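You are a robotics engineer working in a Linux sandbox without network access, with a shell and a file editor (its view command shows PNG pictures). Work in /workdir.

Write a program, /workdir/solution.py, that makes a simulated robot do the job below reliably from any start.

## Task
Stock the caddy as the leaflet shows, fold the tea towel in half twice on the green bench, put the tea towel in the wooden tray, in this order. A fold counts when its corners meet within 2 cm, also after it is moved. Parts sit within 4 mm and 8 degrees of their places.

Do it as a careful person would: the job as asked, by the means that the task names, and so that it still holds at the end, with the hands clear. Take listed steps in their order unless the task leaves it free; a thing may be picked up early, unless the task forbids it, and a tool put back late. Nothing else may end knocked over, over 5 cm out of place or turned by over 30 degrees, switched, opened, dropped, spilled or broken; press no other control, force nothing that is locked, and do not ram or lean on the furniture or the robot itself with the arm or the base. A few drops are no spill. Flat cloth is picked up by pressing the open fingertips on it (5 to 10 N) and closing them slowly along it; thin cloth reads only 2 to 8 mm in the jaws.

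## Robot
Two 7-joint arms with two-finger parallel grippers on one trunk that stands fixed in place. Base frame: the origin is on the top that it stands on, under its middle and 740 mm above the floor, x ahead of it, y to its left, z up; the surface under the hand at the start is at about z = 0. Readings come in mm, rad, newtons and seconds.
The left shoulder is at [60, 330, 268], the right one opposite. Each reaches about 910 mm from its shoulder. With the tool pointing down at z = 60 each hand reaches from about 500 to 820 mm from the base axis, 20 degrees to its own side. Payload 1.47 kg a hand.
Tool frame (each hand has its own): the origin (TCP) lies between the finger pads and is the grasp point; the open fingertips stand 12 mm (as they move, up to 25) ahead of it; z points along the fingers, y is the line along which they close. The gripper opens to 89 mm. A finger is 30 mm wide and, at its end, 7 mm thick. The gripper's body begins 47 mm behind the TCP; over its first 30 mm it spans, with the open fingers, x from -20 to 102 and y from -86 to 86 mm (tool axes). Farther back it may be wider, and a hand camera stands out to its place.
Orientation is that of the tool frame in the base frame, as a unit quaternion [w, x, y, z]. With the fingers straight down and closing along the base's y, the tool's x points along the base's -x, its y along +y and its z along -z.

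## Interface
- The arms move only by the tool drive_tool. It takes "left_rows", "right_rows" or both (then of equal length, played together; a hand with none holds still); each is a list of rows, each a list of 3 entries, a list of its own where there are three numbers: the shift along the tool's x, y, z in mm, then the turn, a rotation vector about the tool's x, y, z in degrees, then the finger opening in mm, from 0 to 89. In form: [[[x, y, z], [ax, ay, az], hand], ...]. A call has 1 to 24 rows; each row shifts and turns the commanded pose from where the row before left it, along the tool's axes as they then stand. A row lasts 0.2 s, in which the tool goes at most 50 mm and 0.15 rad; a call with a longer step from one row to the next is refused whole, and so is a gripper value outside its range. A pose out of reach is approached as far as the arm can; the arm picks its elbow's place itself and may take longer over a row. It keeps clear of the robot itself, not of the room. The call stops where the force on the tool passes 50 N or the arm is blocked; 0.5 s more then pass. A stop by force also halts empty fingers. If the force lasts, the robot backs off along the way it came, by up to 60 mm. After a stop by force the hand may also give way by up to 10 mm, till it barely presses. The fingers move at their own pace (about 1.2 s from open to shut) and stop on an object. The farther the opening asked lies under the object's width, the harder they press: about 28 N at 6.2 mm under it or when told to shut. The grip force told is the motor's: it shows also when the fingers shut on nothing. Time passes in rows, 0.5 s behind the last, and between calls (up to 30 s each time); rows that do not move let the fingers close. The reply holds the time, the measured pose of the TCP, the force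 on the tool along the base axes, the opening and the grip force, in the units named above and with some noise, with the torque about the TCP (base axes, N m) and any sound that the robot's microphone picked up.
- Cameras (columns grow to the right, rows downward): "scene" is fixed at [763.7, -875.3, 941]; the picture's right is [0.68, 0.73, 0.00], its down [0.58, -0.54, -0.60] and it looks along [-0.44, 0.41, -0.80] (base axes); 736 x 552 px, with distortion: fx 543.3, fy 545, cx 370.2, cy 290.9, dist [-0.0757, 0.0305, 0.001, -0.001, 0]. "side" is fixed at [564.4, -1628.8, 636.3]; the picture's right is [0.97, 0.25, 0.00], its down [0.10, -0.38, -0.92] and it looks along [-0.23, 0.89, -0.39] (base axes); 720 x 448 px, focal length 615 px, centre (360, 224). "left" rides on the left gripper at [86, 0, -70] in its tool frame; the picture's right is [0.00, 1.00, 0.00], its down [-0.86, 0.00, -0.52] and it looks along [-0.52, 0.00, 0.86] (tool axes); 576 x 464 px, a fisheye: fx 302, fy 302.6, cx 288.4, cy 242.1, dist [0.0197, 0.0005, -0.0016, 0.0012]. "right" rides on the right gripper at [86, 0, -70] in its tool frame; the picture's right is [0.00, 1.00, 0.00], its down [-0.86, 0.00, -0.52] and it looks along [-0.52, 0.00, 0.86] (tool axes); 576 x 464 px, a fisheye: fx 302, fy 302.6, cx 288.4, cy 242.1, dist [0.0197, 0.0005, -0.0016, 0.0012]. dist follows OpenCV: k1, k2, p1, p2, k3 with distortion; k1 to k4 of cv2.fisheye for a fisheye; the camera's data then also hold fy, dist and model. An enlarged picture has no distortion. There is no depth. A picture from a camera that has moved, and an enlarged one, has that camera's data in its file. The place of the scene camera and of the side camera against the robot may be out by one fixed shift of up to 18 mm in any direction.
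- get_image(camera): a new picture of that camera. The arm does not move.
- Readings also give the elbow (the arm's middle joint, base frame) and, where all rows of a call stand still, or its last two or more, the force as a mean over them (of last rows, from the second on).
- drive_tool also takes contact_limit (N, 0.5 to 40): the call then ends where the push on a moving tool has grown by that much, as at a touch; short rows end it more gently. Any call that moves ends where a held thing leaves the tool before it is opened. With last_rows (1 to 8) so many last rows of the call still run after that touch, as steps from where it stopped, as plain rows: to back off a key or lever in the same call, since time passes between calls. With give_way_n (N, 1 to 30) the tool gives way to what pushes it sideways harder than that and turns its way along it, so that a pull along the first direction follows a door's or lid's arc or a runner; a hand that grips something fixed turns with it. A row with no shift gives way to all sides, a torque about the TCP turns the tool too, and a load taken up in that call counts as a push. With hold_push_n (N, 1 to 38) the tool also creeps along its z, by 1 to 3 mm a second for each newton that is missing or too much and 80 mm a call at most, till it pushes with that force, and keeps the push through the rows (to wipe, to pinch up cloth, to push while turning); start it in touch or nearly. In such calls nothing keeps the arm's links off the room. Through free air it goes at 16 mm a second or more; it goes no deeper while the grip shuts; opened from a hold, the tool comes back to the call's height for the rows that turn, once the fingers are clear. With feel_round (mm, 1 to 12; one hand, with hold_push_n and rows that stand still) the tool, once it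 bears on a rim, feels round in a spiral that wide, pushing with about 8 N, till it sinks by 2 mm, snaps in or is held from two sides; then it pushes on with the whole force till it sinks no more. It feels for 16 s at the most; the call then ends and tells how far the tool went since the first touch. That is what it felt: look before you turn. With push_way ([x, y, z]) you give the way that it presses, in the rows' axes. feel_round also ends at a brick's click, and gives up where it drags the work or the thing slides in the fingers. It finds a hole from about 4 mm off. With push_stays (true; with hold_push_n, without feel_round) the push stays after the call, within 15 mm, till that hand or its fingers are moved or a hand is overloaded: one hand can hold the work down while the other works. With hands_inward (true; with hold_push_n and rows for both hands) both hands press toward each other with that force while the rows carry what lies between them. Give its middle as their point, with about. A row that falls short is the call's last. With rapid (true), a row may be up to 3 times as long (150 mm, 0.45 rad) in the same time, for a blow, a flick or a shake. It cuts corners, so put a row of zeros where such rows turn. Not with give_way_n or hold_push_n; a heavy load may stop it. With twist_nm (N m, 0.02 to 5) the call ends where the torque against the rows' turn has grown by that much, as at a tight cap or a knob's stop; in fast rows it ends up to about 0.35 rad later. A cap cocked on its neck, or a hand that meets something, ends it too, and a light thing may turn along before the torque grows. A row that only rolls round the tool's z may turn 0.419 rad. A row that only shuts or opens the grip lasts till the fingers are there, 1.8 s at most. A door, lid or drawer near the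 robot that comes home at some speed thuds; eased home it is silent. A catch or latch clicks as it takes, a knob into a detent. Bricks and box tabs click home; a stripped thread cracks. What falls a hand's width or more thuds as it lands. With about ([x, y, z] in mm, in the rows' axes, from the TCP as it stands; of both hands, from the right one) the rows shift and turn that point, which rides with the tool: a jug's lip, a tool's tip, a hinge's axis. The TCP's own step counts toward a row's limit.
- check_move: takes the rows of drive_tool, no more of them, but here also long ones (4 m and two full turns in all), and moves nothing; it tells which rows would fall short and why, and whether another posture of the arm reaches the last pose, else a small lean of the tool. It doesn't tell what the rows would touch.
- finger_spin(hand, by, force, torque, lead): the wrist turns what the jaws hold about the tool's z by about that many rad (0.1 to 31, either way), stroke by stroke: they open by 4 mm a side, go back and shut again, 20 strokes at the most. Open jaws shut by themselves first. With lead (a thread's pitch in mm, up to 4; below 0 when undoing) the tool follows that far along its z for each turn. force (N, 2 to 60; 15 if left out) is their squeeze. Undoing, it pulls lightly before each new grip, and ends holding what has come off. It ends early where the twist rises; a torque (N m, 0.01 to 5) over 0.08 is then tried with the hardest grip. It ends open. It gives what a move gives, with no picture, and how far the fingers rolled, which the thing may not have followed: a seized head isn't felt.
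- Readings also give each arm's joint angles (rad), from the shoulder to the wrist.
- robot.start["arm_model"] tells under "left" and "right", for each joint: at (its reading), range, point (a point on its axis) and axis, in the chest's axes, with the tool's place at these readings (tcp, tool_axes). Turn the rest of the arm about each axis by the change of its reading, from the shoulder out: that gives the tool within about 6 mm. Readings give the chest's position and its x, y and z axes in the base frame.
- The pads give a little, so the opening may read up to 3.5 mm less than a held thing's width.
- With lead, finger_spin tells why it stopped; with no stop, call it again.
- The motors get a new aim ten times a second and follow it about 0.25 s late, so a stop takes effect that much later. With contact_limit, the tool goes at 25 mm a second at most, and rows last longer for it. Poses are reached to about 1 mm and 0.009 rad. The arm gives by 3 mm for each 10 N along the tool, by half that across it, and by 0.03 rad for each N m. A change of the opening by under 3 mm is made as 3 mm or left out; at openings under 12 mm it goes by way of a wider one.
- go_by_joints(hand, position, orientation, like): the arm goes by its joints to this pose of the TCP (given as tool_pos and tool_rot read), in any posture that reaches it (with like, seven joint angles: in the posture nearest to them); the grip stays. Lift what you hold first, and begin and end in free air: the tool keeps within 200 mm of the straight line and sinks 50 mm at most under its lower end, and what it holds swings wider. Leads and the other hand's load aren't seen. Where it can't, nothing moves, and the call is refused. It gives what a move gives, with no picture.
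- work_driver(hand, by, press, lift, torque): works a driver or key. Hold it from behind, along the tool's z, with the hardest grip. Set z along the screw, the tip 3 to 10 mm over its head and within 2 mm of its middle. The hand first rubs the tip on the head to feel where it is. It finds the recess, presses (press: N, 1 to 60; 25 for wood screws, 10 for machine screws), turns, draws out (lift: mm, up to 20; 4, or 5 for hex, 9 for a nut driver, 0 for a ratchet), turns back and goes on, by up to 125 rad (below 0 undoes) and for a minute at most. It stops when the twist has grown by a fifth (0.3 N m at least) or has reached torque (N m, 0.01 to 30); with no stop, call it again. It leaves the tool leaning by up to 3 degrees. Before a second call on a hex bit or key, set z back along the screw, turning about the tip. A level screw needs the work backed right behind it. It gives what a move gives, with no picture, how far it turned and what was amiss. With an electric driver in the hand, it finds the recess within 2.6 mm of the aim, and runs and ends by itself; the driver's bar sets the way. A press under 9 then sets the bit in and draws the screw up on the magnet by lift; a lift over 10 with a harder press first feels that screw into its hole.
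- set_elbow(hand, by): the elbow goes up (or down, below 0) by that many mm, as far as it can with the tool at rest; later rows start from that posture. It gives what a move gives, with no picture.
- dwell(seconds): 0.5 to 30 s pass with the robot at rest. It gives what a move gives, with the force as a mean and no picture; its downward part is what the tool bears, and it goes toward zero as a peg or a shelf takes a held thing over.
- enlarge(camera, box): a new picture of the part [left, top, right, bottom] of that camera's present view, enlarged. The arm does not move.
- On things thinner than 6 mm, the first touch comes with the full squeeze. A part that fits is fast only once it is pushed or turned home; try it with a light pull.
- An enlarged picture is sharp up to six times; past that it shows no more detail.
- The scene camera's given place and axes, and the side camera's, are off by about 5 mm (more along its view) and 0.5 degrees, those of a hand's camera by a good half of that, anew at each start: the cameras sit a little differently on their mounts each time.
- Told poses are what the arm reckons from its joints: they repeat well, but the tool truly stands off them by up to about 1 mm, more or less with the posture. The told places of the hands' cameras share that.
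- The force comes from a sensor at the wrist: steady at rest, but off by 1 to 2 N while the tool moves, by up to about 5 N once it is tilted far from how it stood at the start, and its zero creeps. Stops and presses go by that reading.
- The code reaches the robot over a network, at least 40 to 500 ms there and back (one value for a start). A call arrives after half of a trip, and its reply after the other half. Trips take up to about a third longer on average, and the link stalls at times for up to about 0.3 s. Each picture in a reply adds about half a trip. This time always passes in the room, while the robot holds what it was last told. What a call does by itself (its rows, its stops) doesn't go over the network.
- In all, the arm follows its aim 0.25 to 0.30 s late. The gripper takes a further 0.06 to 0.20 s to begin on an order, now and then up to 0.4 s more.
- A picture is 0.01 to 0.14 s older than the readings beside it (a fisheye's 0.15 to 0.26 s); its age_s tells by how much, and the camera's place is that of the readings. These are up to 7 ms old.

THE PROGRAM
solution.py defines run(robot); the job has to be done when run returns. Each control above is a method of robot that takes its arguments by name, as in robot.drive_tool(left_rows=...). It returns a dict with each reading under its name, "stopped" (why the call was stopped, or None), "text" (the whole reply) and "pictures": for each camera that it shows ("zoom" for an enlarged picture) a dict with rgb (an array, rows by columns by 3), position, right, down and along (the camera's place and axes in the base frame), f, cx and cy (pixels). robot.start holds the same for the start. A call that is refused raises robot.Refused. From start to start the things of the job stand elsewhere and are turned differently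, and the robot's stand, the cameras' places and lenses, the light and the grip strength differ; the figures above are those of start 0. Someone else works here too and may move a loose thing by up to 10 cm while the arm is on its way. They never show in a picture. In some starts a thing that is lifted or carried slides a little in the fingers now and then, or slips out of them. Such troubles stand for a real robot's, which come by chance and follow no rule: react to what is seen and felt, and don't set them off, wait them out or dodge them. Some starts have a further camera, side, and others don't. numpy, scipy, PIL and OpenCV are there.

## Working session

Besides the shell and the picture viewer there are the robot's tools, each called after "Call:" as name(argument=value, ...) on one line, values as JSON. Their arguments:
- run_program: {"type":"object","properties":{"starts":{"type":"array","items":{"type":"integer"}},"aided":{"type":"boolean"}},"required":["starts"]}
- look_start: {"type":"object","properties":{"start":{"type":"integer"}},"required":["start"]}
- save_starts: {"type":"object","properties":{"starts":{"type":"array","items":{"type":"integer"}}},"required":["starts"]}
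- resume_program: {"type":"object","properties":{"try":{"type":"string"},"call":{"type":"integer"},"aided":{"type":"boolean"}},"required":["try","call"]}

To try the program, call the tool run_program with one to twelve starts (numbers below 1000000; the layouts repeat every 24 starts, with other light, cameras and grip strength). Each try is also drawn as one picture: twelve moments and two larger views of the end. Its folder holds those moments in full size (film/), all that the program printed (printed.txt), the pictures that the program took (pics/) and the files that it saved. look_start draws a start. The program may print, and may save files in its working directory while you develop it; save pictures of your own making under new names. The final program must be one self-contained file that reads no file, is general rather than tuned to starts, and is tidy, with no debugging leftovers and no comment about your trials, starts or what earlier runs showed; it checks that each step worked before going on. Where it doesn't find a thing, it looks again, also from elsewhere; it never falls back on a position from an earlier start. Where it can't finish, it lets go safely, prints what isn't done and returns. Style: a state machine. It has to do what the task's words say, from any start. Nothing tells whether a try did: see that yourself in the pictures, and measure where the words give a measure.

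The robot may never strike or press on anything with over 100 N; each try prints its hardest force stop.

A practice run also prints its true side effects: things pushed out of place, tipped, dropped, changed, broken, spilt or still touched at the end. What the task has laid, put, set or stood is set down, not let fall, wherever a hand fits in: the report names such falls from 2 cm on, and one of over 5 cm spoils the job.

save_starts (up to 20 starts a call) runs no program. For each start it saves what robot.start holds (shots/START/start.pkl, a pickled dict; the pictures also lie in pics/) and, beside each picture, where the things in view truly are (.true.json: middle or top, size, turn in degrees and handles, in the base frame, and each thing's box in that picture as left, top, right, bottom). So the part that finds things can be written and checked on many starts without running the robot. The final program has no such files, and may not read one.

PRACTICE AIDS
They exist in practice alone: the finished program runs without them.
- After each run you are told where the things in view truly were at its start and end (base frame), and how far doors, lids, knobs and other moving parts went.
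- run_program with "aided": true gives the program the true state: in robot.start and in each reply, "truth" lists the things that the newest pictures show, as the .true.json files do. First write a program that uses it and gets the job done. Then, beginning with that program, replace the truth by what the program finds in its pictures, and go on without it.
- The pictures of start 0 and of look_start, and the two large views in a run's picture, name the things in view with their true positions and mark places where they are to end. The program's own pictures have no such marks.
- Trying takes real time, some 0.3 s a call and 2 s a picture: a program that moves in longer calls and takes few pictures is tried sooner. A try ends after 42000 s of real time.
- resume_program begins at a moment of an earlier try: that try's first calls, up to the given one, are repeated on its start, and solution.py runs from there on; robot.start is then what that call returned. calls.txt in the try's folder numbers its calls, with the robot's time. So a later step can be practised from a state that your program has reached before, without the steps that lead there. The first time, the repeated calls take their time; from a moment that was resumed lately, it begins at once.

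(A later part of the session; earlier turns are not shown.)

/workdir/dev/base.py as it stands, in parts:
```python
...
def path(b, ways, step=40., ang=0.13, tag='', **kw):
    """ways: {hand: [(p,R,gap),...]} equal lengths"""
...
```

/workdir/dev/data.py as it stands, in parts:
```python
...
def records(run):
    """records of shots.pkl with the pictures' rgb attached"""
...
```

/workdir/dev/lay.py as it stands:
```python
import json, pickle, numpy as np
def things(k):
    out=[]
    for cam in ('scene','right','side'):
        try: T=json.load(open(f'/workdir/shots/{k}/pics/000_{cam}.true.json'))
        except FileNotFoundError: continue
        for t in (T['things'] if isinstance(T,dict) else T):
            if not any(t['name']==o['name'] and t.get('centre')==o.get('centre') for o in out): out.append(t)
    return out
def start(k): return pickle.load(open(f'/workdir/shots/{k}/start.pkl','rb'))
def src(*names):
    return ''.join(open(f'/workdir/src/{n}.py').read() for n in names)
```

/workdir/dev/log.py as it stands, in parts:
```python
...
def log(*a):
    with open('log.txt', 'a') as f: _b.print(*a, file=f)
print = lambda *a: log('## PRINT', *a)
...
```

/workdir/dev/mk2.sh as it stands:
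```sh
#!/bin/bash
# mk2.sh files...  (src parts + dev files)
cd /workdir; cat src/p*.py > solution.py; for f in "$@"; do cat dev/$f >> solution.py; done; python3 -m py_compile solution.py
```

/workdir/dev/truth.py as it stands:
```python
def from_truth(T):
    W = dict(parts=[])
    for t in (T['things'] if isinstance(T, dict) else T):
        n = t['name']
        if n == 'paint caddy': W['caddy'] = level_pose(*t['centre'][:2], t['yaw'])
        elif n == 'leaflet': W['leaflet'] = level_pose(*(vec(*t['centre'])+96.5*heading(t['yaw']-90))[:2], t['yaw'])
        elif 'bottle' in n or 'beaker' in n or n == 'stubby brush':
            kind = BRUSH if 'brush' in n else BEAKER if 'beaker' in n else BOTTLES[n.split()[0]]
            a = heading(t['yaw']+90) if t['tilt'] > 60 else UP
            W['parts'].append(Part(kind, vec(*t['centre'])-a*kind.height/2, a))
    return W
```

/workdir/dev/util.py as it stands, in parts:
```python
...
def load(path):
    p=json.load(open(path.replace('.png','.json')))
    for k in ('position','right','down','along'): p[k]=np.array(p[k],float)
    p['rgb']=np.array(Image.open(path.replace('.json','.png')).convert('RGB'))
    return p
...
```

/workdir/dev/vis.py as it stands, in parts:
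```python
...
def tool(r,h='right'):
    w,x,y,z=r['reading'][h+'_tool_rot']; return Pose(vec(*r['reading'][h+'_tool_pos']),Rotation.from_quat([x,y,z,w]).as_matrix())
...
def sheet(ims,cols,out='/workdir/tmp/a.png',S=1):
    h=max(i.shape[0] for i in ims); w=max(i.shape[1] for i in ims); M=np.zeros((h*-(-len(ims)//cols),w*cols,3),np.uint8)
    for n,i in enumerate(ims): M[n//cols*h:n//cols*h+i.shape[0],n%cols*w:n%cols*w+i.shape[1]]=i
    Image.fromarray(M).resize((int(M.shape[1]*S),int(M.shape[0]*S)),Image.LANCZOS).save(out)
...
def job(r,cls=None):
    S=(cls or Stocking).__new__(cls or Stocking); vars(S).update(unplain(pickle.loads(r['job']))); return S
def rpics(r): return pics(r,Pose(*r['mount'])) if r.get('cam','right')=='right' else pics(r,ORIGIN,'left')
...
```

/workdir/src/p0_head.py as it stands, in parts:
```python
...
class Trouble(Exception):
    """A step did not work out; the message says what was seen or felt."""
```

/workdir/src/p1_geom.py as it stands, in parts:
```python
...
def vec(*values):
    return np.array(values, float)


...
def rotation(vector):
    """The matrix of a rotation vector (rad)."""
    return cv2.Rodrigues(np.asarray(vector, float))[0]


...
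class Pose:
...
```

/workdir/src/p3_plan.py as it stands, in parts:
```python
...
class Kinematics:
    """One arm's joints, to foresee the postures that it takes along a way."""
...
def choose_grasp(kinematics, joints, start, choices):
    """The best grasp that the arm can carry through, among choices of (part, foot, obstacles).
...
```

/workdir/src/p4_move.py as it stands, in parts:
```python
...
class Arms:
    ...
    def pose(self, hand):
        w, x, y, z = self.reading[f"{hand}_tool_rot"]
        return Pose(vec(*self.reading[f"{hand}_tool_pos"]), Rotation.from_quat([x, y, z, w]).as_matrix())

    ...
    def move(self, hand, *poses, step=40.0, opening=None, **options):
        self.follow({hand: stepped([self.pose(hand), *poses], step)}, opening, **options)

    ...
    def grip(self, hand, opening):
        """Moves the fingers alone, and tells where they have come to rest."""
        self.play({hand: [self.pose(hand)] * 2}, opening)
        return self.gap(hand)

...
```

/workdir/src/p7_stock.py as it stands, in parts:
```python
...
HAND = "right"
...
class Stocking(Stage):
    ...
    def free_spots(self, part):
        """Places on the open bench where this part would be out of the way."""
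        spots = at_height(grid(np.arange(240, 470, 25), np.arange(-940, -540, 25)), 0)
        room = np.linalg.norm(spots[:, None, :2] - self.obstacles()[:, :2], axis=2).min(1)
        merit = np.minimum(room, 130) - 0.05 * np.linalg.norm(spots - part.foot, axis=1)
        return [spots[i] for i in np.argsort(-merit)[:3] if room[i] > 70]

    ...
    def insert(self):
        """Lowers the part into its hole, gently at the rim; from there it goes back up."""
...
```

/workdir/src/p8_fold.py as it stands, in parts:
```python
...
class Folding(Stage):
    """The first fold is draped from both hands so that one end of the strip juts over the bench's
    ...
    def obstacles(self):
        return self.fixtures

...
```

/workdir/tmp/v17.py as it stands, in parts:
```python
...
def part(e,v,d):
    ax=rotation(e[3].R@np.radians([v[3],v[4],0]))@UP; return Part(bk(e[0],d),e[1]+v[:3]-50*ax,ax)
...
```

```bash
cd /workdir; for f in runs/0{18,19,20,21,26,27,28}_*/log.txt; do awk -v f=$f '/^>> approach/{p=$4" "$5} /^>>/{s=$2} /drive.*left the tool/{print f, p, s, $6,$7,$8}' $f; done; cat > dev/faults.py <<'E'

# ---- dev: injected faults, chosen by layout (aided only)
_CAD = {(155,-664):100,(169,-615):101,(144,-642):102,(219,-618):103,(135,-666):104,(178,-684):105,(178,-628):106,(218,-646):107,(203,-634):108,(225,-684):109,(169,-638):110,(171,-685):111}
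_DONE = set()
def once(*key):
    if key in _DONE: return False
    _DONE.add(key); log('## FAULT', *key); return True
def wrap(cls, name, f):
    old = getattr(cls, name)
    def g(self, *a): return f(self, old, *a)
    g.__name__ = name; setattr(cls, name, g)
def no_way(kind):
    wrap(Stocking, 'take_on', lambda s, old, e, h: False if h and e[0][0].kind.name == kind and ('aside', kind) not in _DONE else old(s, e, h))
    def f(s, old):
        once('aside', kind); return old(s)
    wrap(Stocking, 'set_aside', f)
def trouble(cls, state, kind=None):
    def f(s, old):
        if (kind is None or s.part.kind.name == kind) and once(state, kind): raise Trouble('injected')
        return old(s)
    wrap(cls, state, f)
def drop(state, kind, shift=(0, 0, 0), tilt=0):
    def f(s, old):
        if s.part.kind.name == kind and once('drop', state, kind):
            h = s.arms.pose(HAND)
            s.arms.move(HAND, Pose(h.p + shift, rotation(np.radians((0, tilt, 0))) @ h.R), step=10)
            s.arms.grip(HAND, s.width + 8); raise Trouble('dropped')
        return old(s)
    wrap(Stocking, state, f)
def after_grip(state):
    def f(s, old):
        old(s)
        if CTX['state'] == state and once('grip', state): raise Trouble('injected')
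    wrap(Folding, 'grip_end', f)
_run2 = run
def run(robot):
    T = robot.start['truth']; T = T['things'] if isinstance(T, dict) else T
    c = [t for t in T if t['name'] == 'paint caddy'][0]; c = np.array(c.get('centre', c.get('middle')))[:2]
    k = _CAD[min(_CAD, key=lambda p: np.abs(c - p).sum())]
    exec(FAULTS[k])
    _run2(robot)
def caddy_only(): Folding.begin = lambda self: None
def towel_only(): Stocking.read_leaflet = lambda self: None
E
cat > dev/f1.py <<'E'
FAULTS = {
 100: "caddy_only(); no_way('beaker'); no_way('black bottle')",
 101: "caddy_only(); no_way('purple bottle'); no_way('brush')",
 102: "caddy_only(); trouble(Stocking,'line_up','brush'); trouble(Stocking,'insert','orange bottle'); trouble(Stocking,'line_up','beaker')",
 103: "caddy_only(); drop('carry','purple bottle',(-20,0,0),25)",
 104: "caddy_only(); drop('line_up','orange bottle',(14,0,10),0)",
 106: "caddy_only(); drop('line_up','black bottle',(55,0,30),0)",
 107: "caddy_only(); drop('carry','black bottle',(0,0,10),-25)",
 108: "caddy_only(); drop('carry','brush',(-60,60,0),0)",
 105: "towel_only()",
 109: "towel_only(); trouble(Folding,'drape'); after_grip('take_strip'); after_grip('lift_out')",
 110: "towel_only(); trouble(Folding,'fold_over')",
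 111: "towel_only(); trouble(Folding,'lay_in_tray')",
}
E
dev/mk2.sh log.py faults.py f1.py; python3 - <<'E'
import pickle,glob
r=pickle.load(open(sorted(glob.glob('/workdir/shots/*/start.pkl'))[0],'rb')); print([k for k in r if 'truth' in k])
import sys; sys.path.insert(0,'/workdir/dev')
R=pickle.load(open('/workdir/runs/028_start100/shots.pkl','rb')); print([t for t in R[0]['truth'] if t['name']=='paint caddy'][0].keys())
E
```

```text
runs/026_start24/log.txt purple bottle carry -744.6, 226.3] F[0.3,
runs/028_start106/log.txt black bottle pick -699.4, 169.3] F[0.2,
runs/028_start107/log.txt orange bottle carry -636.1, 181.6] F[0.1,
[]
dict_keys(['name', 'centre', 'size', 'yaw', 'tilt', 'foot_top_z'])
```

Call:
run_program(starts=[100,101,102,103,104,105,106,107,108,109,110,111], aided=true)

```text
start 100: the program ran to its end; ended at 530 s after 134 calls; force stops 0; side effects: none; picture: runs/029_start100/film.png
truly, at the start (base frame, mm): paint caddy middle [155.0, -664.0, 23.0], turned 78.0 degrees; rinsing beaker middle [307.0, -774.0, 35.0], turned 100.0 degrees; purple paint bottle middle [331.0, -856.0, 50.0], turned -142.0 degrees; orange paint bottle middle [398.0, -725.0, 50.0], turned -159.0 degrees; black paint bottle middle [317.0, -693.0, 50.0], turned 168.0 degrees; stubby brush middle [431.0, -611.0, 22.0], turned 112.0 degrees; stubby brush middle [416.0, -572.0, 22.0], turned 112.0 degrees; stubby brush middle [401.0, -533.0, 22.0], turned 112.0 degrees; tea towel middle [300.0, -306.0, 1.0], its own corners [[449.0, -121.0, 1.0], [166.0, -119.0, 1.0], [157.0, -482.0, 1.0], [441.0, -484.0, 1.0]], 100% lying open; green bench top [170.0, -280.0, 0.0], turned 90.0 degrees; towel tray top [320.0, 10.0, 5.0], turned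 90.0 degrees; leaflet middle [-37.0, -630.0, 133.0], turned 90.0 degrees; wooden tray middle [320.0, 10.0, 15.0], turned 90.0 degrees
truly, at the end (base frame, mm): paint caddy middle [155.0, -664.0, 23.0], turned 78.0 degrees; rinsing beaker middle [307.0, -774.0, 35.0], turned 100.0 degrees; purple paint bottle middle [331.0, -856.0, 50.0], turned -142.0 degrees; orange paint bottle middle [398.0, -725.0, 50.0], turned -159.0 degrees; black paint bottle middle [349.0, -638.0, 50.0], turned 170.0 degrees; stubby brush middle [117.0, -677.0, 83.0], turned 9.0 degrees; stubby brush middle [129.0, -621.0, 83.0], turned 96.0 degrees; stubby brush middle [140.0, -567.0, 83.0], turned 108.0 degrees; tea towel middle [300.0, -306.0, 1.0], its own corners [[449.0, -121.0, 1.0], [166.0, -119.0, 1.0], [157.0, -482.0, 1.0], [441.0, -484.0, 1.0]], 100% lying open; green bench top [170.0, -280.0, 0.0], turned 90.0 degrees; towel tray top [320.0, 10.0, 5.0], turned 90.0 degrees; brush rest middle [426.0, -570.0, 12.0], turned 111.0 degrees; wooden tray middle [320.0, 10.0, 15.0], turned 90.0 degrees

start 101: the program ran to its end; ended at 43 s after 29 calls; force stops 0; side effects: none; picture: runs/029_start101/film.png
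truly, at the start (base frame, mm): paint caddy middle [169.0, -615.0, 23.0], turned 91.0 degrees; rinsing beaker middle [196.0, -850.0, 35.0], turned 82.0 degrees; purple paint bottle middle [465.0, -760.0, 50.0], turned -170.0 degrees; orange paint bottle middle [393.0, -692.0, 50.0], turned 168.0 degrees; black paint bottle middle [335.0, -712.0, 50.0], turned 172.0 degrees; stubby brush middle [430.0, -621.0, 22.0], turned 82.0 degrees; stubby brush middle [436.0, -580.0, 22.0], turned 82.0 degrees; stubby brush middle [442.0, -538.0, 22.0], turned 82.0 degrees; tea towel middle [300.0, -306.0, 1.0], its own corners [[449.0, -121.0, 1.0], [166.0, -119.0, 1.0], [157.0, -482.0, 1.0], [440.0, -485.0, 1.0]], 100% lying open; green bench top [170.0, -280.0, 0.0], turned 90.0 degrees; towel tray top [320.0, 10.0, 5.0], turned 90.0 degrees; leaflet middle [-44.0, -644.0, 133.0], turned 95.0 degrees; wooden tray middle [320.0, 10.0, 15.0], turned 90.0 degrees
truly, at the end (base frame, mm): paint caddy middle [169.0, -615.0, 23.0], turned 91.0 degrees; rinsing beaker middle [196.0, -850.0, 35.0], turned 82.0 degrees; purple paint bottle middle [465.0, -760.0, 50.0], turned -170.0 degrees; orange paint bottle middle [393.0, -692.0, 50.0], turned 168.0 degrees; black paint bottle middle [335.0, -712.0, 50.0], turned 172.0 degrees; stubby brush middle [430.0, -621.0, 22.0], turned 82.0 degrees; stubby brush middle [436.0, -580.0, 22.0], turned 82.0 degrees; stubby brush middle [442.0, -538.0, 22.0], turned 82.0 degrees; tea towel middle [300.0, -306.0, 1.0], its own corners [[449.0, -121.0, 1.0], [166.0, -119.0, 1.0], [157.0, -482.0, 1.0], [440.0, -485.0, 1.0]], 100% lying open; green bench top [170.0, -280.0, 0.0], turned 90.0 degrees; towel tray top [320.0, 10.0, 5.0],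 turned 90.0 degrees; brush rest middle [446.0, -582.0, 12.0], turned 82.0 degrees; wooden tray middle [320.0, 10.0, 15.0], turned 90.0 degrees

start 102: the program ran to its end; ended at 374 s after 209 calls; force stops 0; side effects: none; picture: runs/029_start102/film.png
truly, at the start (base frame, mm): paint caddy middle [144.0, -642.0, 23.0], turned 84.0 degrees; rinsing beaker middle [298.0, -745.0, 35.0], turned 74.0 degrees; purple paint bottle middle [330.0, -871.0, 50.0], turned -179.0 degrees; orange paint bottle middle [452.0, -731.0, 50.0], turned -169.0 degrees; black paint bottle middle [381.0, -713.0, 50.0], turned -158.0 degrees; stubby brush middle [391.0, -611.0, 22.0], turned 57.0 degrees; stubby brush middle [414.0, -576.0, 22.0], turned 57.0 degrees; stubby brush middle [437.0, -541.0, 22.0], turned 57.0 degrees; tea towel middle [300.0, -306.0, 1.0], its own corners [[449.0, -121.0, 1.0], [166.0, -119.0, 1.0], [157.0, -482.0, 1.0], [441.0, -484.0, 1.0]], 100% lying open; green bench top [170.0, -280.0, 0.0], turned 90.0 degrees; towel tray top [320.0, 10.0, 5.0], turned 90.0 degrees; leaflet middle [-59.0, -673.0, 133.0], turned 89.0 degrees; wooden tray middle [320.0, 10.0, 15.0], turned 90.0 degrees
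truly, at the end (base frame, mm): paint caddy middle [144.0, -642.0, 23.0], turned 84.0 degrees; rinsing beaker middle [152.0, -728.0, 55.0], turned 75.0 degrees; purple paint bottle middle [159.0, -664.0, 70.0], turned -179.0 degrees; orange paint bottle middle [165.0, -608.0, 70.0], turned -170.0 degrees; black paint bottle middle [172.0, -553.0, 70.0], turned -158.0 degrees; stubby brush middle [120.0, -546.0, 83.0], turned 99.0 degrees; stubby brush middle [108.0, -658.0, 83.0], turned 84.0 degrees; stubby brush middle [114.0, -602.0, 83.0], turned 101.0 degrees; tea towel middle [300.0, -306.0, 1.0], its own corners [[449.0, -121.0, 1.0], [166.0, -119.0, 1.0], [157.0, -482.0, 1.0], [441.0, -484.0, 1.0]], 100% lying open; green bench top [170.0, -280.0, 0.0], turned 90.0 degrees; towel tray top [320.0, 10.0, 5.0], turned 90.0 degrees; brush rest middle [418.0, -587.0, 12.0], turned 56.0 degrees; wooden tray middle [320.0, 10.0, 15.0], turned 90.0 degrees

start 103: the program ran to its end; ended at 330 s after 171 calls; force stops 0; side effects: none; picture: runs/029_start103/film.png
truly, at the start (base frame, mm): paint caddy middle [219.0, -618.0, 23.0], turned 92.0 degrees; rinsing beaker middle [310.0, -783.0, 35.0], turned 95.0 degrees; purple paint bottle middle [396.0, -845.0, 50.0], turned 180.0 degrees; orange paint bottle middle [417.0, -736.0, 50.0], turned 161.0 degrees; black paint bottle middle [352.0, -685.0, 50.0], turned 157.0 degrees; stubby brush middle [406.0, -604.0, 22.0], turned 65.0 degrees; stubby brush middle [424.0, -566.0, 22.0], turned 65.0 degrees; stubby brush middle [442.0, -528.0, 22.0], turned 65.0 degrees; tea towel middle [300.0, -306.0, 1.0], its own corners [[449.0, -121.0, 1.0], [166.0, -119.0, 1.0], [157.0, -482.0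, 1.0], [441.0, -484.0, 1.0]], 100% lying open; green bench top [170.0, -280.0, 0.0], turned 90.0 degrees; towel tray top [320.0, 10.0, 5.0], turned 90.0 degrees; wooden tray middle [320.0, 10.0, 15.0], turned 90.0 degrees; leaflet middle [-28.0, -660.0, 133.0], turned 89.0 degrees
truly, at the end (base frame, mm): paint caddy middle [219.0, -618.0, 23.0], turned 92.0 degrees; rinsing beaker middle [239.0, -702.0, 55.0], turned 95.0 degrees; purple paint bottle middle [237.0, -638.0, 70.0], turned -178.0 degrees; orange paint bottle middle [235.0, -582.0, 70.0], turned 161.0 degrees; black paint bottle middle [234.0, -525.0, 70.0], turned 157.0 degrees; stubby brush middle [185.0, -639.0, 83.0], turned 75.0 degrees; stubby brush middle [184.0, -583.0, 83.0], turned 86.0 degrees; stubby brush middle [183.0, -527.0, 83.0], turned 127.0 degrees; tea towel middle [300.0, -306.0, 1.0], its own corners [[449.0, -121.0, 1.0], [166.0, -119.0, 1.0], [157.0, -482.0, 1.0], [441.0, -484.0, 1.0]], 100% lying open; green bench top [170.0, -280.0, 0.0], turned 90.0 degrees; towel tray top [320.0, 10.0, 5.0], turned 90.0 degrees; brush rest middle [430.0, -577.0, 12.0], turned 64.0 degrees; wooden tray middle [320.0, 10.0, 15.0], turned 90.0 degrees

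start 104: the program ran to its end; ended at 669 s after 288 calls; force stops 0; side effects: none; picture: runs/029_start104/film.png
truly, at the start (base frame, mm): paint caddy middle [135.0, -666.0, 23.0], turned 89.0 degrees; rinsing beaker middle [273.0, -841.0, 35.0], turned 100.0 degrees; purple paint bottle middle [371.0, -847.0, 50.0], turned -162.0 degrees; orange paint bottle middle [477.0, -713.0, 50.0], turned -169.0 degrees; black paint bottle middle [267.0, -733.0, 50.0], turned -160.0 degrees; stubby brush middle [357.0, -630.0, 22.0], turned 94.0 degrees; stubby brush middle [354.0, -589.0, 22.0], turned 94.0 degrees; stubby brush middle [352.0, -547.0, 22.0], turned 94.0 degrees; tea towel middle [300.0, -306.0, 1.0], its own corners [[449.0, -121.0, 1.0], [166.0, -119.0, 1.0], [157.0, -482.0, 1.0], [440.0, -485.0, 1.0]], 100% lying open; green bench top [170.0, -280.0, 0.0], turned 90.0 degrees; towel tray top [320.0, 10.0, 5.0], turned 90.0 degrees; wooden tray middle [320.0, 10.0, 15.0], turned 90.0 degrees; leaflet middle [-57.0, -667.0, 133.0], turned 88.0 degrees
truly, at the end (base frame, mm): paint caddy middle [135.0, -666.0, 23.0], turned 89.0 degrees; rinsing beaker middle [152.0, -751.0, 55.0], turned 100.0 degrees; purple paint bottle middle [153.0, -686.0, 70.0], turned -162.0 degrees; orange paint bottle middle [137.0, -630.0, 84.0], turned -168.0 degrees; black paint bottle middle [267.0, -733.0, 50.0], turned -160.0 degrees; stubby brush middle [99.0, -630.0, 83.0], turned 78.0 degrees; stubby brush middle [101.0, -685.0, 83.0], turned 92.0 degrees; stubby brush middle [103.0, -574.0, 83.0], turned 67.0 degrees; tea towel middle [300.0, -306.0, 1.0], its own corners [[449.0, -121.0, 1.0], [166.0, -119.0, 1.0], [157.0, -482.0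, 1.0], [440.0, -485.0, 1.0]], 100% lying open; green bench top [170.0, -280.0, 0.0], turned 90.0 degrees; towel tray top [320.0, 10.0, 5.0], turned 90.0 degrees; wooden tray middle [320.0, 10.0, 15.0], turned 90.0 degrees; brush rest middle [364.0, -589.0, 12.0], turned 93.0 degrees; leaflet middle [-57.0, -667.0, 133.0], turned 88.0 degrees

start 105: the program ran to its end; ended at 171 s after 75 calls; force stops 0; side effects: none; picture: runs/029_start105/film.png
truly, at the start (base frame, mm): paint caddy middle [178.0, -684.0, 23.0], turned 83.0 degrees; rinsing beaker middle [354.0, -740.0, 35.0], turned 63.0 degrees; purple paint bottle middle [305.0, -844.0, 50.0], turned -164.0 degrees; orange paint bottle middle [434.0, -734.0, 50.0], turned 160.0 degrees; black paint bottle middle [291.0, -612.0, 50.0], turned -154.0 degrees; stubby brush middle [407.0, -618.0, 22.0], turned 68.0 degrees; stubby brush middle [422.0, -579.0, 22.0], turned 68.0 degrees; stubby brush middle [438.0, -540.0, 22.0], turned 68.0 degrees; tea towel middle [300.0, -306.0, 1.0], its own corners [[449.0, -121.0, 1.0], [166.0, -119.0, 1.0], [157.0, -482.0, 1.0], [441.0, -484.0, 1.0]], 100% lying open; green bench top [170.0, -280.0, 0.0], turned 90.0 degrees; towel tray top [320.0, 10.0, 5.0], turned 90.0 degrees; leaflet middle [-30.0, -638.0, 133.0], turned 84.0 degrees; wooden tray middle [320.0, 10.0, 15.0], turned 90.0 degrees
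truly, at the end (base frame, mm): paint caddy middle [178.0, -684.0, 23.0], turned 83.0 degrees; rinsing beaker middle [354.0, -740.0, 35.0], turned 63.0 degrees; purple paint bottle middle [305.0, -844.0, 50.0], turned -164.0 degrees; orange paint bottle middle [434.0, -734.0, 50.0], turned 160.0 degrees; black paint bottle middle [291.0, -612.0, 50.0], turned -154.0 degrees; stubby brush middle [407.0, -618.0, 22.0], turned 68.0 degrees; stubby brush middle [422.0, -579.0, 22.0], turned 68.0 degrees; stubby brush middle [438.0, -540.0, 22.0], turned 68.0 degrees; tea towel middle [322.0, 6.0, 10.0], its own corners [[411.0, -62.0, 11.0], [408.0, -55.0, 9.0], [414.0, -52.0, 8.0], [409.0, -63.0, 6.0]], 27% lying open; green bench top [170.0, -280.0, 0.0], turned 90.0 degrees; towel tray top [320.0, 10.0, 5.0], turned 90.0 degrees; wooden tray middle [320.0, 10.0, 15.0], turned 90.0 degrees

start 106: the program ran to its end; ended at 352 s after 167 calls; force stops 0; side effects: none; picture: runs/029_start106/film.png
truly, at the start (base frame, mm): paint caddy middle [178.0, -628.0, 23.0], turned 94.0 degrees; rinsing beaker middle [213.0, -796.0, 35.0], turned 102.0 degrees; purple paint bottle middle [417.0, -809.0, 50.0], turned 150.0 degrees; orange paint bottle middle [431.0, -737.0, 50.0], turned 170.0 degrees; black paint bottle middle [348.0, -700.0, 50.0], turned 149.0 degrees; stubby brush middle [424.0, -620.0, 22.0], turned 76.0 degrees; stubby brush middle [434.0, -579.0, 22.0], turned 76.0 degrees; stubby brush middle [444.0, -539.0, 22.0], turned 76.0 degrees; tea towel middle [300.0, -306.0, 1.0], its own corners [[449.0, -121.0, 1.0], [166.0, -119.0, 1.0], [157.0, -482.0, 1.0], [440.0, -485.0, 1.0]], 100% lying open; green bench top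 [170.0, -280.0, 0.0], turned 90.0 degrees; towel tray top [320.0, 10.0, 5.0], turned 90.0 degrees; leaflet middle [-37.0, -640.0, 133.0], turned 82.0 degrees; wooden tray middle [320.0, 10.0, 15.0], turned 90.0 degrees
truly, at the end (base frame, mm): paint caddy middle [178.0, -627.0, 23.0], turned 94.0 degrees; rinsing beaker middle [204.0, -711.0, 55.0], turned 162.0 degrees; purple paint bottle middle [198.0, -646.0, 70.0], turned 149.0 degrees; orange paint bottle middle [193.0, -590.0, 70.0], turned 170.0 degrees; black paint bottle middle [189.0, -534.0, 70.0], turned 154.0 degrees; stubby brush middle [146.0, -650.0, 83.0], turned 97.0 degrees; stubby brush middle [142.0, -594.0, 83.0], turned 98.0 degrees; stubby brush middle [137.0, -538.0, 83.0], turned 128.0 degrees; tea towel middle [300.0, -306.0, 1.0], its own corners [[449.0, -121.0, 1.0], [166.0, -119.0, 1.0], [157.0, -482.0, 1.0], [440.0, -485.0, 1.0]], 100% lying open; green bench top [170.0, -280.0, 0.0], turned 90.0 degrees; towel tray top [320.0, 10.0, 5.0], turned 90.0 degrees; brush rest middle [444.0, -581.0, 12.0], turned 76.0 degrees; wooden tray middle [320.0, 10.0, 15.0], turned 90.0 degrees

start 107: the program ran to its end; ended at 329 s after 185 calls; force stops 0; side effects: none; picture: runs/029_start107/film.png
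truly, at the start (base frame, mm): paint caddy middle [218.0, -646.0, 23.0], turned 94.0 degrees; rinsing beaker middle [217.0, -836.0, 35.0], turned 80.0 degrees; purple paint bottle middle [400.0, -755.0, 50.0], turned -169.0 degrees; orange paint bottle middle [473.0, -705.0, 50.0], turned -171.0 degrees; black paint bottle middle [339.0, -705.0, 50.0], turned -173.0 degrees; stubby brush middle [406.0, -637.0, 22.0], turned 102.0 degrees; stubby brush middle [398.0, -596.0, 22.0], turned 102.0 degrees; stubby brush middle [389.0, -555.0, 22.0], turned 102.0 degrees; tea towel middle [300.0, -306.0, 1.0], its own corners [[449.0, -121.0, 1.0], [166.0, -119.0, 1.0], [157.0, -482.0, 1.0], [440.0, -485.0, 1.0]], 100% lying open; green bench top [170.0, -280.0, 0.0], turned 90.0 degrees; towel tray top [320.0, 10.0, 5.0], turned 90.0 degrees; leaflet middle [2.0, -726.0, 133.0], turned 80.0 degrees; wooden tray middle [320.0, 10.0, 15.0], turned 90.0 degrees
truly, at the end (base frame, mm): paint caddy middle [218.0, -646.0, 23.0], turned 94.0 degrees; rinsing beaker middle [240.0, -729.0, 55.0], turned 78.0 degrees; purple paint bottle middle [237.0, -664.0, 70.0], turned -168.0 degrees; orange paint bottle middle [233.0, -608.0, 70.0], turned -126.0 degrees; black paint bottle middle [230.0, -552.0, 70.0], turned 52.0 degrees; stubby brush middle [185.0, -668.0, 83.0], turned 90.0 degrees; stubby brush middle [181.0, -613.0, 83.0], turned 96.0 degrees; stubby brush middle [178.0, -556.0, 83.0], turned 95.0 degrees; tea towel middle [300.0, -306.0, 1.0], its own corners [[449.0, -121.0, 1.0], [166.0, -119.0, 1.0], [157.0, -482.0, 1.0], [440.0, -485.0, 1.0]], 100% lying open; green bench top [170.0, -280.0, 0.0], turned 90.0 degrees; towel tray top [320.0, 10.0, 5.0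], turned 90.0 degrees; brush rest middle [407.0, -590.0, 12.0], turned 102.0 degrees; wooden tray middle [320.0, 10.0, 15.0], turned 90.0 degrees; leaflet middle [2.0, -726.0, 133.0], turned 80.0 degrees

start 108: the program ran to its end; ended at 398 s after 47 calls; force stops 0; side effects: none; picture: runs/029_start108/film.png
truly, at the start (base frame, mm): paint caddy middle [203.0, -634.0, 23.0], turned 96.0 degrees; rinsing beaker middle [382.0, -751.0, 35.0], turned 69.0 degrees; purple paint bottle middle [334.0, -856.0, 50.0], turned -148.0 degrees; orange paint bottle middle [454.0, -737.0, 50.0], turned -162.0 degrees; black paint bottle middle [311.0, -682.0, 50.0], turned -144.0 degrees; stubby brush middle [451.0, -624.0, 22.0], turned 123.0 degrees; stubby brush middle [428.0, -589.0, 22.0], turned 123.0 degrees; stubby brush middle [405.0, -553.0, 22.0], turned 123.0 degrees; tea towel middle [300.0, -306.0, 1.0], its own corners [[449.0, -121.0, 1.0], [166.0, -119.0, 1.0], [157.0, -482.0, 1.0], [440.0, -485.0, 1.0]], 100% lying open; green bench top [170.0, -280.0, 0.0], turned 90.0 degrees; towel tray top [320.0, 10.0, 5.0], turned 90.0 degrees; leaflet middle [-49.0, -621.0, 133.0], turned 87.0 degrees; wooden tray middle [320.0, 10.0, 15.0], turned 90.0 degrees
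truly, at the end (base frame, mm): paint caddy middle [203.0, -634.0, 23.0], turned 96.0 degrees; rinsing beaker middle [382.0, -751.0, 35.0], turned 69.0 degrees; purple paint bottle middle [334.0, -856.0, 50.0], turned -148.0 degrees; orange paint bottle middle [454.0, -737.0, 50.0], turned -162.0 degrees; black paint bottle middle [311.0, -682.0, 50.0], turned -144.0 degrees; stubby brush middle [404.0, -585.0, 22.0], turned -57.0 degrees; stubby brush middle [428.0, -589.0, 22.0], turned 122.0 degrees; stubby brush middle [405.0, -554.0, 22.0], turned 122.0 degrees; tea towel middle [300.0, -306.0, 1.0], its own corners [[449.0, -121.0, 1.0], [166.0, -119.0, 1.0], [157.0, -482.0, 1.0], [440.0, -485.0, 1.0]], 100% lying open; green bench top [170.0, -280.0, 0.0], turned 90.0 degrees; towel tray top [320.0, 10.0, 5.0], turned 90.0 degrees; brush rest middle [437.0, -584.0, 12.0], turned 122.0 degrees; wooden tray middle [320.0, 10.0, 15.0], turned 90.0 degrees

start 109: the program ran to its end; ended at 208 s after 97 calls; force stops 0; side effects: none; picture: runs/029_start109/film.png
truly, at the start (base frame, mm): paint caddy middle [225.0, -684.0, 23.0], turned 94.0 degrees; rinsing beaker middle [335.0, -772.0, 35.0], turned 97.0 degrees; purple paint bottle middle [461.0, -800.0, 50.0], turned 158.0 degrees; orange paint bottle middle [388.0, -683.0, 50.0], turned 170.0 degrees; black paint bottle middle [334.0, -698.0, 50.0], turned -171.0 degrees; stubby brush middle [422.0, -604.0, 22.0], turned 95.0 degrees; stubby brush middle [418.0, -562.0, 22.0], turned 95.0 degrees; stubby brush middle [414.0, -520.0, 22.0], turned 95.0 degrees; tea towel middle [300.0, -306.0, 1.0], its own corners [[449.0, -121.0, 1.0], [166.0, -119.0, 1.0], [157.0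, -482.0, 1.0], [440.0, -485.0, 1.0]], 100% lying open; green bench top [170.0, -280.0, 0.0], turned 90.0 degrees; towel tray top [320.0, 10.0, 5.0], turned 90.0 degrees; leaflet middle [27.0, -632.0, 133.0], turned 85.0 degrees; wooden tray middle [320.0, 10.0, 15.0], turned 90.0 degrees
truly, at the end (base frame, mm): paint caddy middle [225.0, -684.0, 23.0], turned 94.0 degrees; rinsing beaker middle [335.0, -772.0, 35.0], turned 97.0 degrees; purple paint bottle middle [461.0, -800.0, 50.0], turned 158.0 degrees; orange paint bottle middle [388.0, -683.0, 50.0], turned 170.0 degrees; black paint bottle middle [334.0, -698.0, 50.0], turned -171.0 degrees; stubby brush middle [422.0, -604.0, 22.0], turned 95.0 degrees; stubby brush middle [418.0, -562.0, 22.0], turned 95.0 degrees; stubby brush middle [414.0, -520.0, 22.0], turned 95.0 degrees; tea towel middle [300.0, -306.0, 3.0], its own corners [[429.0, -120.0, 1.0], [186.0, -120.0, 1.0], [176.0, -482.0, 1.0], [420.0, -484.0, 1.0]], 90% lying open; green bench top [170.0, -280.0, 0.0], turned 90.0 degrees; towel tray top [320.0, 10.0, 5.0], turned 90.0 degrees; wooden tray middle [320.0, 10.0, 15.0], turned 90.0 degrees

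start 110: the program ran to its end; ended at 343 s after 139 calls; force stops 0; side effects: none; picture: runs/029_start110/film.png
truly, at the start (base frame, mm): paint caddy middle [169.0, -638.0, 23.0], turned 72.0 degrees; rinsing beaker middle [205.0, -842.0, 35.0], turned 52.0 degrees; purple paint bottle middle [400.0, -802.0, 50.0], turned 161.0 degrees; orange paint bottle middle [447.0, -728.0, 50.0], turned -178.0 degrees; black paint bottle middle [311.0, -707.0, 50.0], turned 155.0 degrees; stubby brush middle [382.0, -618.0, 22.0], turned 68.0 degrees; stubby brush middle [398.0, -579.0, 22.0], turned 68.0 degrees; stubby brush middle [413.0, -540.0, 22.0], turned 68.0 degrees; tea towel middle [300.0, -306.0, 1.0], its own corners [[449.0, -121.0, 1.0], [166.0, -119.0, 1.0], [157.0, -482.0, 1.0], [440.0, -485.0, 1.0]], 100% lying open; green bench top [170.0, -280.0, 0.0], turned 90.0 degrees; towel tray top [320.0, 10.0, 5.0], turned 90.0 degrees; leaflet middle [-52.0, -625.0, 133.0], turned 90.0 degrees; wooden tray middle [320.0, 10.0, 15.0], turned 90.0 degrees
truly, at the end (base frame, mm): paint caddy middle [169.0, -638.0, 23.0], turned 72.0 degrees; rinsing beaker middle [205.0, -842.0, 35.0], turned 52.0 degrees; purple paint bottle middle [400.0, -802.0, 50.0], turned 161.0 degrees; orange paint bottle middle [447.0, -728.0, 50.0], turned -178.0 degrees; black paint bottle middle [311.0, -707.0, 50.0], turned 155.0 degrees; stubby brush middle [382.0, -618.0, 22.0], turned 68.0 degrees; stubby brush middle [398.0, -579.0, 22.0], turned 68.0 degrees; stubby brush middle [413.0, -540.0, 22.0], turned 68.0 degrees; tea towel middle [307.0, 12.0, 16.0], its own corners [[406.0, -35.0, 6.0], [287.0, -52.0, 6.0], [394.0, -59.0, 12.0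], [392.0, -63.0, 8.0]], 26% lying open; green bench top [170.0, -280.0, 0.0], turned 90.0 degrees; towel tray top [320.0, 10.0, 5.0], turned 90.0 degrees; wooden tray middle [320.0, 10.0, 15.0], turned 90.0 degrees

start 111: the program ran to its end; ended at 244 s after 108 calls; force stops 0; side effects: none; picture: runs/029_start111/film.png
truly, at the start (base frame, mm): paint caddy middle [171.0, -685.0, 23.0], turned 103.0 degrees; rinsing beaker middle [465.0, -712.0, 35.0], turned 69.0 degrees; purple paint bottle middle [351.0, -866.0, 50.0], turned 149.0 degrees; orange paint bottle middle [395.0, -726.0, 50.0], turned -175.0 degrees; black paint bottle middle [326.0, -681.0, 50.0], turned 170.0 degrees; stubby brush middle [392.0, -627.0, 22.0], turned 97.0 degrees; stubby brush middle [387.0, -585.0, 22.0], turned 97.0 degrees; stubby brush middle [382.0, -544.0, 22.0], turned 97.0 degrees; tea towel middle [300.0, -306.0, 1.0], its own corners [[449.0, -121.0, 1.0], [166.0, -119.0, 1.0], [157.0, -482.0, 1.0], [440.0, -485.0, 1.0]], 100% lying open; green bench top [170.0, -280.0, 0.0], turned 90.0 degrees; towel tray top [320.0, 10.0, 5.0], turned 90.0 degrees; leaflet middle [-29.0, -668.0, 133.0], turned 89.0 degrees; wooden tray middle [320.0, 10.0, 15.0], turned 90.0 degrees
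truly, at the end (base frame, mm): paint caddy middle [171.0, -685.0, 23.0], turned 103.0 degrees; rinsing beaker middle [465.0, -712.0, 35.0], turned 69.0 degrees; purple paint bottle middle [351.0, -866.0, 50.0], turned 149.0 degrees; orange paint bottle middle [395.0, -726.0, 50.0], turned -175.0 degrees; black paint bottle middle [326.0, -681.0, 50.0], turned 170.0 degrees; stubby brush middle [392.0, -627.0, 22.0], turned 97.0 degrees; stubby brush middle [387.0, -585.0, 22.0], turned 97.0 degrees; stubby brush middle [382.0, -544.0, 22.0], turned 97.0 degrees; tea towel middle [396.0, -176.0, 13.0], its own corners [[387.0, -256.0, 27.0], [393.0, -246.0, 26.0], [411.0, -245.0, 22.0], [405.0, -251.0, 22.0]], 18% lying open; green bench top [170.0, -280.0, 0.0], turned 90.0 degrees; towel tray top [320.0, 10.0, 5.0], turned 90.0 degrees; wooden tray middle [320.0, 10.0, 15.0], turned 90.0 degrees
```

```bash
cd /workdir; for k in 100 101 103 104 106 107 108 109 110 111; do echo "== $k"; grep "^## [PF]" runs/029_start$k/log.txt | cut -c4-110 | uniq -c; grep find_part runs/029_start$k/log.txt | awk '$(NF-2)!="0deg"' | grep -v "brush.* \(8.\|9.\)deg fit 0.[5-9]" | tail -2; done
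```

```text
== 100
      1 PRINT carry: stopped in row 5 (right hand): the held thing left the tool; the commanded pose is now the mea
     12 PRINT choose: there is no way to bring the beaker into the caddy
      1 PRINT Not done: the caddy is not stocked, and the tea towel is neither folded nor in the tray.
== 101
     13 PRINT choose: there is no way to bring the brush into the caddy
      1 PRINT Not done: the caddy is not stocked, and the tea towel is neither folded nor in the tray.
== 103
      1 FAULT drop carry purple bottle
      1 PRINT carry: dropped
== 104
      1 FAULT drop line_up orange bottle
      1 PRINT line_up: dropped
     12 PRINT survey: not found: orange bottle
      1 PRINT Not done: the caddy is not stocked, and the tea towel is neither folded nor in the tray.
      find_part orange bottle [ 102.88 -624.2    67.82] 96deg fit 0.28
      find_part orange bottle [ 129.4  -629.93   93.22] 1deg fit 0.24
== 106
      1 FAULT drop line_up black bottle
      1 PRINT line_up: dropped
== 107
      1 FAULT drop carry black bottle
      1 PRINT carry: dropped
      find_part orange bottle [ 472.25 -703.85   49.84] 1deg fit 0.60
      find_part black bottle [ 420.39 -685.59   16.6 ] 89deg fit 0.76
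== 108
      1 FAULT drop carry brush
      1 PRINT carry: dropped
     12 PRINT choose: there is no way to bring the brush into the caddy
      1 PRINT Not done: the caddy is not stocked, and the tea towel is neither folded nor in the tray.
      find_part orange bottle [ 454.94 -738.18   49.42] 1deg fit 0.55
== 109
      1 FAULT drape None
      1 PRINT drape: injected
      6 PRINT look_over: the towel's corners do not meet
      1 PRINT Not done: the tea towel is not folded twice and in the tray.
== 110
      1 FAULT fold_over None
      1 PRINT fold_over: injected
      6 PRINT lift_out: the towel does not reach the bench's edge
      1 PRINT Not done: the tea towel is not in the tray.
== 111
      1 FAULT lay_in_tray None
      1 PRINT lay_in_tray: injected
      6 PRINT lift_out: the towel does not reach the bench's edge
      1 PRINT Not done: the tea towel is not in the tray.
```

```bash
cd /workdir; cat > tmp/k1.py <<'E'
import sys; sys.path.insert(0,'/workdir/dev')
from vis import *
R=records('/workdir/runs/029_start100'); r=R[-1]; J=job(r)
st=pickle.load(open(sorted(glob.glob('/workdir/shots/*/start.pkl'))[0],'rb')); K=Kinematics(st,'right')
q=vec(*r['reading']['right_joint angles']); here=tool(r); print(q,here.p)
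for p in J.loose:
    s=J.free_spots(p); t=time.time()
    print(p.kind.name,p.foot,s,[bool(choose_grasp(K,q,here,[(p,x,J.obstacles(p))])) for x in s],round(time.time()-t))
R=records('/workdir/runs/029_start104'); rs=[r for r in R if r['tag']=='survey'][-7:-3]
ims=[r['pics'][0] and rpics(r)[0].data['rgb'] for r in rs[:1]]
R=records('/workdir/runs/029_start109'); ims+=[rpics(R[-4])[0].data['rgb']]
print([t for t in rs[0]['truth'] if 'orange' in t['name']])
sheet(ims,2)
E
python3 tmp/k1.py
```

```text
[ 0.48  0.54 -1.7   1.65  0.47  1.59 -1.24] [ 371.1 -690.1  339.8]
beaker [ 305.3  -775.21   -0.22] [array([ 465, -915,    0]), array([ 465, -940,    0]), array([ 465, -890,    0])] [False, False, False] 87
purple bottle [ 328.88 -856.83    0.59] [array([ 465, -915,    0]), array([ 465, -940,    0]), array([ 465, -890,    0])] [False, False, False] 160
orange bottle [ 395.79 -726.3     0.71] [array([ 465, -915,    0]), array([ 465, -940,    0]), array([ 465, -890,    0])] [False, False, False] 192
black bottle [ 347.16 -638.74   -0.32] [array([ 465, -565,    0]), array([ 465, -915,    0]), array([ 465, -940,    0])] [True, False, False] 120
[{'name': 'orange paint bottle', 'centre': [137.0, -630.0, 84.0], 'size': [33.0, 33.0, 100.0], 'yaw': -168.0, 'tilt': 27, 'foot_top_z': [30.0, 137.0]}]
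```

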